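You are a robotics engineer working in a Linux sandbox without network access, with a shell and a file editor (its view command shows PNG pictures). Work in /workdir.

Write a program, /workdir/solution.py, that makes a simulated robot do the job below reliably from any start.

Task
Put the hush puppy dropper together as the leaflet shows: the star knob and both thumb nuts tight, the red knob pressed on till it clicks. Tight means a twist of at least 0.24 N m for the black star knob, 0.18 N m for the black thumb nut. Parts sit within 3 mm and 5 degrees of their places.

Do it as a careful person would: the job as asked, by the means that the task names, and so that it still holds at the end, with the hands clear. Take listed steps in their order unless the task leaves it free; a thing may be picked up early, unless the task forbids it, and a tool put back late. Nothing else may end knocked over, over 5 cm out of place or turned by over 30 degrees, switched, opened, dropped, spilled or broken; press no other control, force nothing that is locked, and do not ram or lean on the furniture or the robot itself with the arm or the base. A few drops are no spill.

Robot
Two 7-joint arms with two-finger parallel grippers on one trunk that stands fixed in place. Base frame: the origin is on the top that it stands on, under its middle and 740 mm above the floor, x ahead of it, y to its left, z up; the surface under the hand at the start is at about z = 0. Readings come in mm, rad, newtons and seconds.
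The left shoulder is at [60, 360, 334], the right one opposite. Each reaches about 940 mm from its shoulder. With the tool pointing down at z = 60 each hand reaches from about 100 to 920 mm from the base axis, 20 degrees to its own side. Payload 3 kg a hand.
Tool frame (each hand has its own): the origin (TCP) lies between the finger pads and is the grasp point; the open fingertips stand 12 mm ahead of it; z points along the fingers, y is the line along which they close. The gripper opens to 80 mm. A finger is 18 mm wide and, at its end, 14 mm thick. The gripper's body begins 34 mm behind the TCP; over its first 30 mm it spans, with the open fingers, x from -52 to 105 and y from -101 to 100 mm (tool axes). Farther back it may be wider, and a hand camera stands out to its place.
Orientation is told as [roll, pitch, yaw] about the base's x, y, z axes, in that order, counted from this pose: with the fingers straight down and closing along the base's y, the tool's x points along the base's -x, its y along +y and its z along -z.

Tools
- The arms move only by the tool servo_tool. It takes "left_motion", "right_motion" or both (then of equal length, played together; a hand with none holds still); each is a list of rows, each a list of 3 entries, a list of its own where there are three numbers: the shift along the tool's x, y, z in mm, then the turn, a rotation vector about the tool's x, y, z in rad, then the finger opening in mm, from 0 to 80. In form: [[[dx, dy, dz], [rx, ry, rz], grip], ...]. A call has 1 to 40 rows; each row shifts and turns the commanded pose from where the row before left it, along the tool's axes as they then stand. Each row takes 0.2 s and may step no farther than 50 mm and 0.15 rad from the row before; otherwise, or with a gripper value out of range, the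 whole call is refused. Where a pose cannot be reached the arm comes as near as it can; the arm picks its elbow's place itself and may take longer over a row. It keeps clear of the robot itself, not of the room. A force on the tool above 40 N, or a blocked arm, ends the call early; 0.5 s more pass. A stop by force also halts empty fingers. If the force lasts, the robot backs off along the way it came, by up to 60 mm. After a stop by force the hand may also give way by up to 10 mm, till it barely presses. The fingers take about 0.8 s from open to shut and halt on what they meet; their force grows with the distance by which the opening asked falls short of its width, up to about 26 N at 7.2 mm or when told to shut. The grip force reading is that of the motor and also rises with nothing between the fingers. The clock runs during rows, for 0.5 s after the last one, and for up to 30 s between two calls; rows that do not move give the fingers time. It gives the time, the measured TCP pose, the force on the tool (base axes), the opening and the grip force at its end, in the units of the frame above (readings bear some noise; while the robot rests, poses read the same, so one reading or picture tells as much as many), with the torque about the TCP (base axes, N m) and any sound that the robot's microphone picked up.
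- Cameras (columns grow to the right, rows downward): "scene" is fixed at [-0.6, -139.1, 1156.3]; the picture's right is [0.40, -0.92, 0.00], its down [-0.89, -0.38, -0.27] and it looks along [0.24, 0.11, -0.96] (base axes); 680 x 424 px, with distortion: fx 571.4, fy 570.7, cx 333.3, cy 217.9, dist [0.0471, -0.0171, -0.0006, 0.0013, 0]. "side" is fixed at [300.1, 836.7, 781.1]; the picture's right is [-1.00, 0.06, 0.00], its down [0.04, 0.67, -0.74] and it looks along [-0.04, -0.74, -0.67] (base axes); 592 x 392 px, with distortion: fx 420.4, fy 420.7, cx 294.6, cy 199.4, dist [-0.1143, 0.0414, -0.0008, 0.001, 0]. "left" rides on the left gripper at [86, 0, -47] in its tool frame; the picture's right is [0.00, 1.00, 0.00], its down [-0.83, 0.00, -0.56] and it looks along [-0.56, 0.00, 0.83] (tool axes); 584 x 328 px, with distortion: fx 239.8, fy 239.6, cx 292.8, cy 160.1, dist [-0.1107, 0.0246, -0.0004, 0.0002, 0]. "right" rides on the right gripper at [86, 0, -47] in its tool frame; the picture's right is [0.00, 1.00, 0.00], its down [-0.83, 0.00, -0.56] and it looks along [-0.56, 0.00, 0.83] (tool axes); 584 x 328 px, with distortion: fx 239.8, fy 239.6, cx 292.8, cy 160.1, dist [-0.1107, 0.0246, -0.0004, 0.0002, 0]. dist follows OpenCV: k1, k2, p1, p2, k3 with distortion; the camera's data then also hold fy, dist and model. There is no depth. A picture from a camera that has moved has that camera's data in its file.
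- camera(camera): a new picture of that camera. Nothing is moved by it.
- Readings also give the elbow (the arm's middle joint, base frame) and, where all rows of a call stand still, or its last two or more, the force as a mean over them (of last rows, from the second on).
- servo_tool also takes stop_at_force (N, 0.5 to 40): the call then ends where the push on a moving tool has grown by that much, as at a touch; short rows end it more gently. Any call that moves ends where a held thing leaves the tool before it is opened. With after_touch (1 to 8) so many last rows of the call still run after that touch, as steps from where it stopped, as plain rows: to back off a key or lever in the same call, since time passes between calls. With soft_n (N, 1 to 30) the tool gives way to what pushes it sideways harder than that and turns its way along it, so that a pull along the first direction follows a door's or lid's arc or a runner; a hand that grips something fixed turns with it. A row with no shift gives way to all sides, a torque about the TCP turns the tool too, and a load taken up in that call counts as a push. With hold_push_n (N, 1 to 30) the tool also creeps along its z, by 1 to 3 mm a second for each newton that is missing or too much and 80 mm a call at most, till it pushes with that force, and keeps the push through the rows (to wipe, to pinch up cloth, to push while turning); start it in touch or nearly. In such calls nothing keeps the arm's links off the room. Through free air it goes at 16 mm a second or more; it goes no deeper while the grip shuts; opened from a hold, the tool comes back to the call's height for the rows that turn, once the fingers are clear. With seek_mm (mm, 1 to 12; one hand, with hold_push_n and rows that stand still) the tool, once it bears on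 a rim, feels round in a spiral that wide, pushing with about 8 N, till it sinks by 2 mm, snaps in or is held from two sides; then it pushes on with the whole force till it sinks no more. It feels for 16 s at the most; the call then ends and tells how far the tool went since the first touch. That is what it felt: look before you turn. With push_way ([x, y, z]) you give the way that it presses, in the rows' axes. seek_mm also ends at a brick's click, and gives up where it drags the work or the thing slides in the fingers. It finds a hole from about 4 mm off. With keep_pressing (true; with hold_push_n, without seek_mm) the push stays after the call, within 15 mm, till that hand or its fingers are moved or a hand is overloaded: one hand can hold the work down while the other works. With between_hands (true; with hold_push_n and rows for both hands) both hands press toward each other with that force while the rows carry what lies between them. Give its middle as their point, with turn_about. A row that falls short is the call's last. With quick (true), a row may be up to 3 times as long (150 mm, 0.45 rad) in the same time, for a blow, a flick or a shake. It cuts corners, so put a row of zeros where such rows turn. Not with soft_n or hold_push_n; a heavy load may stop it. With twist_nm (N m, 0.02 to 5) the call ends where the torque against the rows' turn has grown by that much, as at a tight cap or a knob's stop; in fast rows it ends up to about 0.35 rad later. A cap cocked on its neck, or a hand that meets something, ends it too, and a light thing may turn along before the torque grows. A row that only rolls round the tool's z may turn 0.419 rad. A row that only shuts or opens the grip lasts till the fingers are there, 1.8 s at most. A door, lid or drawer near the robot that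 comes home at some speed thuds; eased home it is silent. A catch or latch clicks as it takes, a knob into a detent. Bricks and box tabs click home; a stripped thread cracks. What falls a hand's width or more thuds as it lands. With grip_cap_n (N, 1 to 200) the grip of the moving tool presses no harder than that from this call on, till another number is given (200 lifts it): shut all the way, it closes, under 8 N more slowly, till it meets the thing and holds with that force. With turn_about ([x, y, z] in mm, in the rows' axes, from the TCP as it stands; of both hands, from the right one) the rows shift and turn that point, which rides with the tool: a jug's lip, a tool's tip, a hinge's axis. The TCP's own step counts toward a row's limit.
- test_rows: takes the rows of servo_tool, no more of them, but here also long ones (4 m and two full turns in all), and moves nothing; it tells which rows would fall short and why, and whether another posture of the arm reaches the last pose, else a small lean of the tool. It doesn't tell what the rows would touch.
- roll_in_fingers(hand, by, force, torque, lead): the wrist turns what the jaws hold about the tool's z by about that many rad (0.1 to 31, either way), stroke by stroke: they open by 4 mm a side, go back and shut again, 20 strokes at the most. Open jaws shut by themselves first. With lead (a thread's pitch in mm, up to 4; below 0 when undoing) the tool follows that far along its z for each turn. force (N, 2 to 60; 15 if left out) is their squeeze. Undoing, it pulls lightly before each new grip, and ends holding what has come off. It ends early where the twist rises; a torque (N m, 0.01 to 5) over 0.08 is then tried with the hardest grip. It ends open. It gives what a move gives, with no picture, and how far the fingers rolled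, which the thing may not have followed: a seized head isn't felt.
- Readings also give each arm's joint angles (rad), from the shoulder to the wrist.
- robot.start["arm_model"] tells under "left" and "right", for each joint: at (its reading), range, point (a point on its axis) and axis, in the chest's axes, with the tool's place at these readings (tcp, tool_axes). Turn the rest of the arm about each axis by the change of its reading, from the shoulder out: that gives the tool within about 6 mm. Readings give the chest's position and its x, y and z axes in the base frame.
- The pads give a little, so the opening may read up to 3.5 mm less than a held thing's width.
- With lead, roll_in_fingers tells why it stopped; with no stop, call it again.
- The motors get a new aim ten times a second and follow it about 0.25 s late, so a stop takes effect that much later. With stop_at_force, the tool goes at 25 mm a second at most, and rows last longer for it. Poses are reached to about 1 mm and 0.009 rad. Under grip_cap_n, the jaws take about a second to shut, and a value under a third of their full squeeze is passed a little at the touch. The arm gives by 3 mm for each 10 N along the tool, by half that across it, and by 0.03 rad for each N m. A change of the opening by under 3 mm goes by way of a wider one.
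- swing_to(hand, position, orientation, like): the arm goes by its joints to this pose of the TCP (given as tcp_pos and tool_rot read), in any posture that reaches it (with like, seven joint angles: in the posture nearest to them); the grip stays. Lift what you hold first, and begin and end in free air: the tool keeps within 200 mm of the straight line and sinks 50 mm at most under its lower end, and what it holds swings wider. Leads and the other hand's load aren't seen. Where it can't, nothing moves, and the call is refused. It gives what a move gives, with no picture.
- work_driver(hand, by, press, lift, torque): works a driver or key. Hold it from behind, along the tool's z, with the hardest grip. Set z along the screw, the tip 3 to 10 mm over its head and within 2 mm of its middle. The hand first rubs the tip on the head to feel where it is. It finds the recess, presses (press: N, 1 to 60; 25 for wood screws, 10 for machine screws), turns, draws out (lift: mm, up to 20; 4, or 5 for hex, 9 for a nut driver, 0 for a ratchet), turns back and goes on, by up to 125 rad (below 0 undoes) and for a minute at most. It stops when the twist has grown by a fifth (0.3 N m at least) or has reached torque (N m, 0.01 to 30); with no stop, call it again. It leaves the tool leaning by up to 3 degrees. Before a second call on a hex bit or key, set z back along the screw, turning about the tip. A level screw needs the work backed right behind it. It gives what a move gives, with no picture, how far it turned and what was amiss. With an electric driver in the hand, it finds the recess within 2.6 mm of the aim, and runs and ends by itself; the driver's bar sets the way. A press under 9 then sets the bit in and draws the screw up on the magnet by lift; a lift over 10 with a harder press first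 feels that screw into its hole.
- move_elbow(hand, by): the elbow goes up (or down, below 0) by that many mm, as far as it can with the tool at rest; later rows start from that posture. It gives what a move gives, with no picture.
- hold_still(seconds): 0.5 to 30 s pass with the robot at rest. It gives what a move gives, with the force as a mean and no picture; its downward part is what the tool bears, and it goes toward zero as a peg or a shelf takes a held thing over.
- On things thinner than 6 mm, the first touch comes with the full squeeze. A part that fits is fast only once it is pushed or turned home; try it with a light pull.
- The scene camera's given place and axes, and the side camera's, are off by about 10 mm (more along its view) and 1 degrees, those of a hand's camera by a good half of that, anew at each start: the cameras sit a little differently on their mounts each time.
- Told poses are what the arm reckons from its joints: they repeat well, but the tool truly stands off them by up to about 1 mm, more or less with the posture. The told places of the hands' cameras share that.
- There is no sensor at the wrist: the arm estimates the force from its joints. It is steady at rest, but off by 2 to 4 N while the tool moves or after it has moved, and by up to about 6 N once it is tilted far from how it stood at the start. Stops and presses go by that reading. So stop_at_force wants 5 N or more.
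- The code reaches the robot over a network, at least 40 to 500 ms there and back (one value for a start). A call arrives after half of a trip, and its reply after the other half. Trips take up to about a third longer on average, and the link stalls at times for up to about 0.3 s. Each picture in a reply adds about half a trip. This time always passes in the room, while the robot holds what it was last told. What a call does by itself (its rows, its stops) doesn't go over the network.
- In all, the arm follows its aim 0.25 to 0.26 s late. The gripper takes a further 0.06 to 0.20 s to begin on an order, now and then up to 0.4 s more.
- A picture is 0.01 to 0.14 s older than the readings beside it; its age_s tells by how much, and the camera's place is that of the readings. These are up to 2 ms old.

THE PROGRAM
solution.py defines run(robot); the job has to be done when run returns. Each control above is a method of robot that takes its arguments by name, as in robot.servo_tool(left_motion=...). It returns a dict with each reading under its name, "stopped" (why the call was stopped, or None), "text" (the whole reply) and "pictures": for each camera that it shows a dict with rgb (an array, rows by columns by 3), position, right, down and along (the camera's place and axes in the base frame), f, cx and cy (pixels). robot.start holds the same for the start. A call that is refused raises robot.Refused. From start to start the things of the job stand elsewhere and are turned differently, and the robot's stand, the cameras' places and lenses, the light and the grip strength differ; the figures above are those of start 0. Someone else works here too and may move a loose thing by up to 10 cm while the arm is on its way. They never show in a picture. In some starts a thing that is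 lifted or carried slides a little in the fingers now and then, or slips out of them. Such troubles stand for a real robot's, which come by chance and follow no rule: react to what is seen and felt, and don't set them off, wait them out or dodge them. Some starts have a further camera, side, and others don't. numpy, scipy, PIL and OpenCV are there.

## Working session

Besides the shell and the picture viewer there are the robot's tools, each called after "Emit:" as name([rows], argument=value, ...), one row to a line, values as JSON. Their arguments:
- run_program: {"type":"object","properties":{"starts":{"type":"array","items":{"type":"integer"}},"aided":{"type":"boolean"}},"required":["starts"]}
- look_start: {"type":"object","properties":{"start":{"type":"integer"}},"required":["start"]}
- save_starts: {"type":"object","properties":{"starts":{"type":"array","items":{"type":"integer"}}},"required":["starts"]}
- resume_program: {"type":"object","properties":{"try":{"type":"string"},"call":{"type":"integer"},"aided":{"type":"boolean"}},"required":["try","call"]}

Start 0 reads:
time_s: 0.0
left_tcp_pos: [481.4, 58.9, 397.5]
left_tool_rot: [0.0, 0.0, 0.0]
left_ft_force: [0.0, 0.0, 0.0]
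left_wrist_torque: [0.0, 0.0, 0.0]
left_gripper_width: 80.0
left_grasp_force: 0.1
left_joint angles: [0.518, -0.131, 0.098, 2.049, 0.014, 1.222, 0.609]
left_elbow: [91.0, 332.8, 658.0]
right_tcp_pos: [559.4, -391.6, 361.8]
right_tool_rot: [0.0, 0.0, 0.0]
right_ft_force: [0.0, 0.0, 0.0]
right_wrist_torque: [0.0, 0.0, 0.0]
right_gripper_width: 80.0
right_grasp_force: 0.1
right_joint angles: [-0.051, -0.164, -0.012, 2.178, -0.002, 1.127, -0.061]
right_elbow: [90.1, -362.0, 659.0]
chest position: [-0.2, -0.1, 334.0]
chest axes: [[1.0, 0.0, 0.0], [0.0, 1.0, 0.0], [0.0, 0.0, 1.0]]
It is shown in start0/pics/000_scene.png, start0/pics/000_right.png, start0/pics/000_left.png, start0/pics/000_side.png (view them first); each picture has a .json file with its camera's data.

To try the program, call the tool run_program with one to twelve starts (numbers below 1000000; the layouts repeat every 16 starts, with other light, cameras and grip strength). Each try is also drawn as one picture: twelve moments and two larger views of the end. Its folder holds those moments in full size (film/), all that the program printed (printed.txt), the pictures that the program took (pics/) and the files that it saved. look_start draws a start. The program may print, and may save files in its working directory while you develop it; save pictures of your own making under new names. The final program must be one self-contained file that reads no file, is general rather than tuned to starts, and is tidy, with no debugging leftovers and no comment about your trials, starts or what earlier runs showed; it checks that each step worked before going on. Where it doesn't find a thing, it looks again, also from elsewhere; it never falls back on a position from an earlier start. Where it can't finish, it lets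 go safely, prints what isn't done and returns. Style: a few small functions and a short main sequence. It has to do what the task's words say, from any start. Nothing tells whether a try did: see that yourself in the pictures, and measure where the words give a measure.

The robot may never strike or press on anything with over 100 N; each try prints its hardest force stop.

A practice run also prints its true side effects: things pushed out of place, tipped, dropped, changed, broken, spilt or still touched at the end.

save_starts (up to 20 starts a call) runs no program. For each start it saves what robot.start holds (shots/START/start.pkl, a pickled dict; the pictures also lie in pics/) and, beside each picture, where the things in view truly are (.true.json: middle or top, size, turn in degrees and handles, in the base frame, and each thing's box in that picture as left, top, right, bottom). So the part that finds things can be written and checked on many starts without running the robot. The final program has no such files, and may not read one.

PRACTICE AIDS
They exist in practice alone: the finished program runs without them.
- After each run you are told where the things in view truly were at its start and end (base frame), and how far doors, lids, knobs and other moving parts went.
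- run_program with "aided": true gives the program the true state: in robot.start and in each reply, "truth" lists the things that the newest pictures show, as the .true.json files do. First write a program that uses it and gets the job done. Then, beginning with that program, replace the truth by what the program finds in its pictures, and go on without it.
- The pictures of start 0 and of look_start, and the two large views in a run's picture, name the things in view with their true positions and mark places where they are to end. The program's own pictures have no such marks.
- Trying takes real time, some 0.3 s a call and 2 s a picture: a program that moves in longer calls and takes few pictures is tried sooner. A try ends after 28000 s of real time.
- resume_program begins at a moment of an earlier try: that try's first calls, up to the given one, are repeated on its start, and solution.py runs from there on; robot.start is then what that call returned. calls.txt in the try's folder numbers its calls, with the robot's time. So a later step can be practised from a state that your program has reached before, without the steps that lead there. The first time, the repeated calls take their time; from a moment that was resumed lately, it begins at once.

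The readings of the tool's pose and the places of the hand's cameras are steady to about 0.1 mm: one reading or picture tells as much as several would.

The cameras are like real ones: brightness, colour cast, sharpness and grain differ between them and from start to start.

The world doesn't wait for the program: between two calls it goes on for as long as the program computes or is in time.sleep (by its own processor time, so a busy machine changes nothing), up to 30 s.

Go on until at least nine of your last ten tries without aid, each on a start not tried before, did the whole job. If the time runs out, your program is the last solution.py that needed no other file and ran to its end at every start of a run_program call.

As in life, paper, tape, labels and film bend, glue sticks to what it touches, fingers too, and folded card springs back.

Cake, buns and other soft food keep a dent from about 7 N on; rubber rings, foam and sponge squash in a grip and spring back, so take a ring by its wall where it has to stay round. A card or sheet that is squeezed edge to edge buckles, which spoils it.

```bash
cd /workdir; ls -laR . | head -50; cat start0/pics/*.json; nproc; free -g; python3 -c "import cv2, scipy, numpy; print(cv2.__version__, scipy.__version__, numpy.__version__)"
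```

```text
.:
total 16
drwxr-xr-x  4 agent agent 4096 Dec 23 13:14 .
drwxr-xr-x 22 root  root  4096 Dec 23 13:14 ..
drwxr-xr-x  2 agent agent 4096 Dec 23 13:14 pics
drwxr-xr-x  3 agent agent 4096 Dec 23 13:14 start0

./pics:
total 8
drwxr-xr-x 2 agent agent 4096 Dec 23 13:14 .
drwxr-xr-x 4 agent agent 4096 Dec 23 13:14 ..

./start0:
total 12
drwxr-xr-x 3 agent agent 4096 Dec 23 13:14 .
drwxr-xr-x 4 agent agent 4096 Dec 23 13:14 ..
drwxr-xr-x 2 agent agent 4096 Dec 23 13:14 pics

./start0/pics:
total 1408
drwxr-xr-x 2 agent agent   4096 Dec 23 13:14 .
drwxr-xr-x 3 agent agent   4096 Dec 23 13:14 ..
-rw-r--r-- 1 agent agent    270 Jan  1  1970 000_left.json
-rw-r--r-- 1 agent agent 269359 Jan  1  1970 000_left.png
-rw-r--r-- 1 agent agent    269 Jan  1  1970 000_right.json
-rw-r--r-- 1 agent agent 291792 Jan  1  1970 000_right.png
-rw-r--r-- 1 agent agent    273 Jan  1  1970 000_scene.json
-rw-r--r-- 1 agent agent 494033 Jan  1  1970 000_scene.png
-rw-r--r-- 1 agent agent    273 Jan  1  1970 000_side.json
-rw-r--r-- 1 agent agent 353466 Jan  1  1970 000_side.png
{"position": [395.9, 58.9, 445.9], "right": [-0.0009, 1.0, 0.0002], "down": [0.8273, 0.0006, 0.5619], "along": [0.5619, 0.0006, -0.8273], "f": 239.8, "cx": 292.8, "cy": 160.1, "fy": 239.6, "dist": [-0.1107, 0.0246, -0.0004, 0.0002, 0], "model": "radial", "age_s": 0.033}{"position": [474.2, -392.2, 409.2], "right": [-0.0012, 1.0, 0.0004], "down": [0.827, 0.0008, 0.5623], "along": [0.5623, 0.001, -0.827], "f": 239.8, "cx": 292.8, "cy": 160.1, "fy": 239.6, "dist": [-0.1107, 0.0246, -0.0004, 0.0002, 0], "model": "radial", "age_s": 0.048}{"position": [-0.6, -139.1, 1156.3], "right": [0.3966, -0.918, 0.0], "down": [-0.8852, -0.3824, -0.265], "along": [0.2433, 0.1051, -0.9642], "f": 571.4, "cx": 333.3, "cy": 217.9, "fy":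 570.7, "dist": [0.0471, -0.0171, -0.0006, 0.0013, 0], "model": "radial", "age_s": 0.033}{"position": [300.1, 836.7, 781.1], "right": [-0.9983, 0.0587, 0.0], "down": [0.0394, 0.6711, -0.7403], "along": [-0.0434, -0.7391, -0.6722], "f": 420.4, "cx": 294.6, "cy": 199.4, "fy": 420.7, "dist": [-0.1143, 0.0414, -0.0008, 0.001, 0], "model": "radial", "age_s": 0.041}2
               total        used        free      shared  buff/cache   available
Mem:               3           0           3           0           0           3
Swap:              0           0           0
4.12.0 1.16.1 2.3.5
```

View /workdir/start0/pics/000_scene.png

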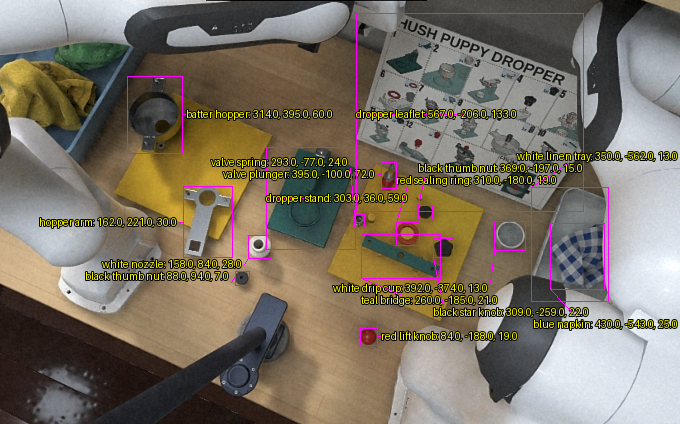

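View /workdir/start0/pics/000_right.png

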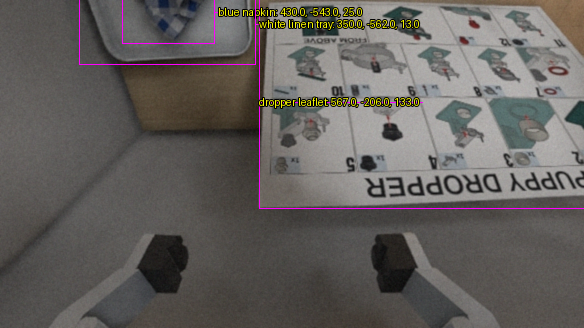

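View /workdir/start0/pics/000_left.png

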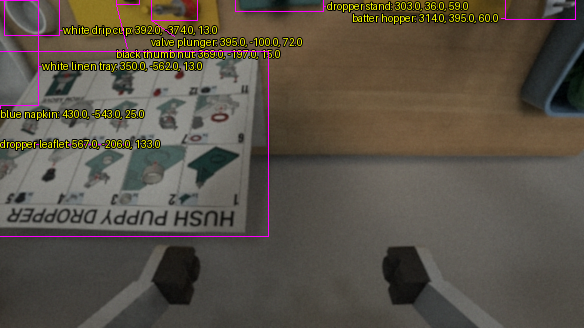

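View /workdir/start0/pics/000_side.png

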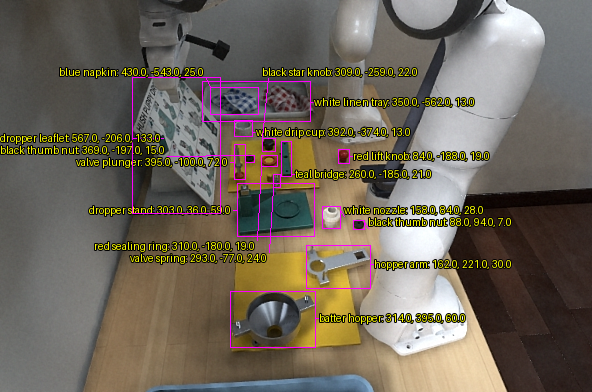

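Emit:
save_starts(starts=[0,1,2,3,4,5,6,7,8,9,10,11,12,13,14,15])

```text
shots/0: start.pkl, pics/000_scene.true.json, pics/000_right.true.json, pics/000_left.true.json, pics/000_side.true.json
shots/1: start.pkl, pics/000_scene.true.json, pics/000_right.true.json, pics/000_left.true.json, pics/000_side.true.json
shots/2: start.pkl, pics/000_scene.true.json, pics/000_right.true.json, pics/000_left.true.json, pics/000_side.true.json
shots/3: start.pkl, pics/000_scene.true.json, pics/000_right.true.json, pics/000_left.true.json, pics/000_side.true.json
shots/4: start.pkl, pics/000_scene.true.json, pics/000_right.true.json, pics/000_left.true.json, pics/000_side.true.json
shots/5: start.pkl, pics/000_scene.true.json, pics/000_right.true.json, pics/000_left.true.json, pics/000_side.true.json
shots/6: start.pkl, pics/000_scene.true.json, pics/000_right.true.json, pics/000_left.true.json, pics/000_side.true.json
shots/7: start.pkl, pics/000_scene.true.json, pics/000_right.true.json, pics/000_left.true.json, pics/000_side.true.json
shots/8: start.pkl, pics/000_scene.true.json, pics/000_right.true.json, pics/000_left.true.json, pics/000_side.true.json
shots/9: start.pkl, pics/000_scene.true.json, pics/000_right.true.json, pics/000_left.true.json, pics/000_side.true.json
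shots/10: start.pkl, pics/000_scene.true.json, pics/000_right.true.json, pics/000_left.true.json, pics/000_side.true.json
shots/11: start.pkl, pics/000_scene.true.json, pics/000_right.true.json, pics/000_left.true.json, pics/000_side.true.json
shots/12: start.pkl, pics/000_scene.true.json, pics/000_right.true.json, pics/000_left.true.json, pics/000_side.true.json
shots/13: start.pkl, pics/000_scene.true.json, pics/000_right.true.json, pics/000_left.true.json, pics/000_side.true.json
shots/14: start.pkl, pics/000_scene.true.json, pics/000_right.true.json, pics/000_left.true.json, pics/000_side.true.json
shots/15: start.pkl, pics/000_scene.true.json, pics/000_right.true.json, pics/000_left.true.json, pics/000_side.true.json
```

```bash
cd /workdir; ls shots/0 shots/0/pics; cat shots/0/pics/000_scene.true.json; echo; python3 -c "
import pickle
d=pickle.load(open('shots/0/start.pkl','rb'))
for k,v in d.items():
    if k=='pictures':
        for c,p in v.items(): print(c,{a:(b if a!='rgb' else b.shape) for a,b in p.items()})
    else: print(k,':',v)
"
```

```text
shots/0:
pics
start.pkl

shots/0/pics:
000_left.json
000_left.png
000_left.true.json
000_right.json
000_right.png
000_right.true.json
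000_scene.json
000_scene.png
000_scene.true.json
000_side.json
000_side.png
000_side.true.json
{"time_s": 0.0, "things": [{"name": "dropper stand", "centre": [303.0, 36.0, 59.0], "size": [130.0, 190.0, 117.0], "yaw": -86.0, "tilt": 0, "foot_top_z": [0.0, 117.0], "box": [266, 147, 355, 249]}, {"name": "white drip cup", "centre": [392.0, -374.0, 13.0], "size": [57.0, 57.0, 26.0], "yaw": 107.0, "tilt": 0, "foot_top_z": [0.0, 26.0], "box": [494, 221, 525, 250]}, {"name": "hopper arm", "centre": [162.0, 221.0, 30.0], "size": [100.0, 150.0, 44.0], "yaw": 103.0, "tilt": 0, "foot_top_z": [8.0, 52.0], "box": [183, 186, 232, 257]}, {"name": "white nozzle", "centre": [158.0, 84.0, 28.0], "size": [46.0, 46.0, 56.0], "yaw": -17.0, "tilt": 0, "foot_top_z": [0.0, 56.0], "box": [248, 235, 271, 258]}, {"name": "red sealing ring", "centre": [310.0, -180.0, 19.0], "size": [47.0, 47.0, 5.0], "yaw": -90.0, "tilt": 0, "foot_top_z": [16.0, 21.0], "box": [396, 222, 419, 245]}, {"name": "batter hopper", "centre": [314.0, 395.0, 60.0], "size": [164.0, 104.0, 103.0], "yaw": -160.0, "tilt": 0, "foot_top_z": [8.0, 111.0], "box": [127, 76, 182, 153]}, {"name": "valve plunger", "centre": [395.0, -100.0, 72.0], "size": [28.0, 28.0, 128.0], "yaw": -90.0, "tilt": 0, "foot_top_z": [8.0, 136.0], "box": [381, 162, 396, 188]}, {"name": "valve spring", "centre": [293.0, -77.0, 24.0], "size": [20.0, 20.0, 32.0], "yaw": 102.0, "tilt": 0, "foot_top_z": [8.0, 41.0], "box": [354, 214, 364, 227]}, {"name": "teal bridge", "centre": [260.0, -185.0, 21.0], "size": [164.0, 24.0, 10.0], "yaw": -90.0, "tilt": 0, "foot_top_z": [16.0, 26.0], "box": [361, 234, 440, 278]}, {"name": "black star knob", "centre": [309.0, -259.0, 22.0], "size": [36.0, 36.0, 28.0], "yaw": -107.0, "tilt": 0, "foot_top_z": [8.0, 36.0], "box": [433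, 238, 453, 257]}, {"name": "black thumb nut", "centre": [88.0, 94.0, 7.0], "size": [28.0, 28.0, 14.0], "yaw": -156.0, "tilt": 0, "foot_top_z": [0.0, 14.0], "box": [235, 271, 249, 285]}, {"name": "black thumb nut", "centre": [369.0, -197.0, 15.0], "size": [28.0, 28.0, 14.0], "yaw": 98.0, "tilt": 0, "foot_top_z": [8.0, 22.0], "box": [418, 205, 432, 219]}, {"name": "red lift knob", "centre": [84.0, -188.0, 19.0], "size": [33.0, 33.0, 37.0], "yaw": -142.0, "tilt": 0, "foot_top_z": [0.0, 37.0], "box": [360, 328, 377, 345]}, {"name": "dropper leaflet", "centre": [567.0, -206.0, 133.0], "size": [420.0, 193.0, 265.0], "yaw": -89.0, "tilt": 0, "foot_top_z": [0.0, 265.0], "box": [356, 13, 583, 211]}, {"name": "blue napkin", "centre": [430.0, -543.0, 25.0], "corners": [[343.0, -509.0, 7.0], [442.0, -610.0, 32.0], [519.0, -568.0, 11.0], [401.0, -459.0, 28.0]], "top_z": 64.0, "own_corners": [[424.0, -581.0, 5.0], [496.0, -598.0, 11.0], [482.0, -582.0, 34.0], [400.0, -482.0, 5.0]], "lies_open": 0.23, "box": [550, 223, 604, 289]}, {"name": "white linen tray", "centre": [350.0, -562.0, 13.0], "size": [390.0, 235.0, 25.0], "yaw": 0.0, "tilt": 0, "foot_top_z": [0.0, 25.0], "box": [531, 187, 608, 301]}]}
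stopped : None
text : time_s: 0.0
left_tcp_pos: [481.4, 58.9, 397.5]
left_tool_rot: [0.0, 0.0, 0.0]
left_ft_force: [0.0, 0.0, 0.0]
left_wrist_torque: [0.0, 0.0, 0.0]
left_gripper_width: 80.0
left_grasp_force: 0.1
left_joint angles: [0.518, -0.131, 0.098, 2.049, 0.014, 1.222, 0.609]
left_elbow: [91.0, 332.8, 658.0]
right_tcp_pos: [559.4, -391.6, 361.8]
right_tool_rot: [0.0, 0.0, 0.0]
right_ft_force: [0.0, 0.0, 0.0]
right_wrist_torque: [0.0, 0.0, 0.0]
right_gripper_width: 80.0
right_grasp_force: 0.1
right_joint angles: [-0.051, -0.164, -0.012, 2.178, -0.002, 1.127, -0.061]
right_elbow: [90.1, -362.0, 659.0]
chest position: [-0.2, -0.1, 334.0]
chest axes: [[1.0, 0.0, 0.0], [0.0, 1.0, 0.0], [0.0, 0.0, 1.0]]
time_s : 0.0
left_tcp_pos : [481.4, 58.9, 397.5]
left_tool_rot : [0.0, 0.0, 0.0]
left_ft_force : [0.0, 0.0, 0.0]
left_wrist_torque : [0.0, 0.0, 0.0]
left_gripper_width : 80.0
left_grasp_force : 0.1
left_joint angles : [0.518, -0.131, 0.098, 2.049, 0.014, 1.222, 0.609]
left_elbow : [91.0, 332.8, 658.0]
right_tcp_pos : [559.4, -391.6, 361.8]
right_tool_rot : [0.0, 0.0, 0.0]
right_ft_force : [0.0, 0.0, 0.0]
right_wrist_torque : [0.0, 0.0, 0.0]
right_gripper_width : 80.0
right_grasp_force : 0.1
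right_joint angles : [-0.051, -0.164, -0.012, 2.178, -0.002, 1.127, -0.061]
right_elbow : [90.1, -362.0, 659.0]
chest position : [-0.2, -0.1, 334.0]
chest axes : [[1.0, 0.0, 0.0], [0.0, 1.0, 0.0], [0.0, 0.0, 1.0]]
scene {'position': array([-6.0000e-01, -1.3910e+02,  1.1563e+03]), 'right': array([ 0.3966, -0.918 ,  0.    ]), 'down': array([-0.8852, -0.3824, -0.265 ]), 'along': array([ 0.2433,  0.1051, -0.9642]), 'f': 571.4, 'cx': 333.3, 'cy': 217.9, 'fy': 570.7, 'dist': array([ 0.0471, -0.0171, -0.0006,  0.0013,  0.    ]), 'model': 'radial', 'age_s': 0.033, 'rgb': (424, 680, 3)}
right {'position': array([ 474.2, -392.2,  409.2]), 'right': array([-1.2e-03,  1.0e+00,  4.0e-04]), 'down': array([8.270e-01, 8.000e-04, 5.623e-01]), 'along': array([ 0.5623,  0.001 , -0.827 ]), 'f': 239.8, 'cx': 292.8, 'cy': 160.1, 'fy': 239.6, 'dist': array([-0.1107,  0.0246, -0.0004,  0.0002,  0.    ]), 'model': 'radial', 'age_s': 0.048, 'rgb': (328, 584, 3)}
left {'position': array([395.9,  58.9, 445.9]), 'right': array([-9.e-04,  1.e+00,  2.e-04]), 'down': array([8.273e-01, 6.000e-04, 5.619e-01]), 'along': array([ 5.619e-01,  6.000e-04, -8.273e-01]), 'f': 239.8, 'cx': 292.8, 'cy': 160.1, 'fy': 239.6, 'dist': array([-0.1107,  0.0246, -0.0004,  0.0002,  0.    ]), 'model': 'radial', 'age_s': 0.033, 'rgb': (328, 584, 3)}
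side {'position': array([300.1, 836.7, 781.1]), 'right': array([-0.9983,  0.0587,  0.    ]), 'down': array([ 0.0394,  0.6711, -0.7403]), 'along': array([-0.0434, -0.7391, -0.6722]), 'f': 420.4, 'cx': 294.6, 'cy': 199.4, 'fy': 420.7, 'dist': array([-0.1143,  0.0414, -0.0008,  0.001 ,  0.    ]), 'model': 'radial', 'age_s': 0.041, 'rgb': (392, 592, 3)}
arm_model : {'left': {'at': [0.51784, -0.1309, 0.09739, 2.04954, 0.01361, 1.22208, 0.60947], 'range': [[-2.86234, 2.86234], [-1.72788, 1.72788], [-2.86234, 2.86234], [0.10472, 3.03687], [-2.86234, 2.86234], [-0.57596, 3.12414], [-3.64774, 2.07694]], 'point': [[60.0, 360.0, 0.0], [60.0, 360.0, 0.0], [24.2, 380.4, 313.3], [90.9, 333.1, 324.0], [409.3, 109.4, 270.5], [409.3, 109.4, 270.5], [481.4, 59.0, 163.5]], 'axis': [[0.0, 0.0, -1.0], [0.4951, 0.8688, 0.0], [0.1134, -0.0646, -0.9914], [0.5764, 0.817, 0.0127], [-0.7705, 0.5383, 0.3414], [0.5727, 0.8198, -0.0002], [-0.0001, 0.0003, 1.0]], 'slides': [False, False, False, False, False, False, False], 'tcp': [481.4, 58.9, 63.5], 'tool_axes': [[-1.0, 0.0002, -0.0001], [0.0002, 1.0, -0.0003], [0.0001, -0.0003, -1.0]]}, 'right': {'at': [-0.05131, -0.16389, -0.01152, 2.17782, -0.00192, 1.12713, -0.06196], 'range': [[-2.86234, 2.86234], [-1.72788, 1.72788], [-2.86234, 2.86234], [0.10472, 3.03687], [-2.86234, 2.86234], [-0.57596, 3.12414], [-3.64774, 2.07694]], 'point': [[60.0, -360.0, 0.0], [60.0, -360.0, 0.0], [8.5, -357.4, 311.8], [89.8, -362.5, 325.3], [471.3, -386.2, 235.1], [471.3, -386.2, 235.1], [559.2, -391.7, 128.1]], 'axis': [[0.0, 0.0, 1.0], [0.0513, 0.9987, 0.0], [-0.1629, 0.0084, 0.9866], [0.0626, 0.998, 0.0019], [0.9016, -0.0558, -0.4289], [0.0618, 0.9981, 0.0001], [0.0004, 0.0, -1.0]], 'slides': [False, False, False, False, False, False, False], 'tcp': [559.2, -391.7, 28.1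], 'tool_axes': [[-1.0, -0.0001, -0.0004], [-0.0001, 1.0, 0.0], [0.0004, 0.0, -1.0]]}}
```

```bash
cd /workdir; mkdir -p v; python3 -c "
import cv2,numpy as np
for g in range(4):
    ims=[cv2.imread(f'shots/{i}/pics/000_scene.png') for i in range(g*4,g*4+4)]
    print([i.shape for i in ims])
    ims=[cv2.resize(i,(952,594),interpolation=cv2.INTER_CUBIC) for i in ims]
    cv2.imwrite(f'v/sc{g}.png',np.vstack([np.hstack(ims[:2]),np.hstack(ims[2:])]))
"; pip list 2>/dev/null; which gcc g++ cc clang
```

```text
[(424, 680, 3), (424, 680, 3), (424, 680, 3), (424, 680, 3)]
[(424, 680, 3), (424, 680, 3), (424, 680, 3), (424, 680, 3)]
[(424, 680, 3), (424, 680, 3), (424, 680, 3), (424, 680, 3)]
[(424, 680, 3), (424, 680, 3), (424, 680, 3), (424, 680, 3)]which: no gcc in (/usr/local/sbin:/usr/local/bin:/usr/sbin:/usr/bin:/sbin:/bin)
which: no g++ in (/usr/local/sbin:/usr/local/bin:/usr/sbin:/usr/bin:/sbin:/bin)
which: no cc in (/usr/local/sbin:/usr/local/bin:/usr/sbin:/usr/bin:/sbin:/bin)
which: no clang in (/usr/local/sbin:/usr/local/bin:/usr/sbin:/usr/bin:/sbin:/bin)
```

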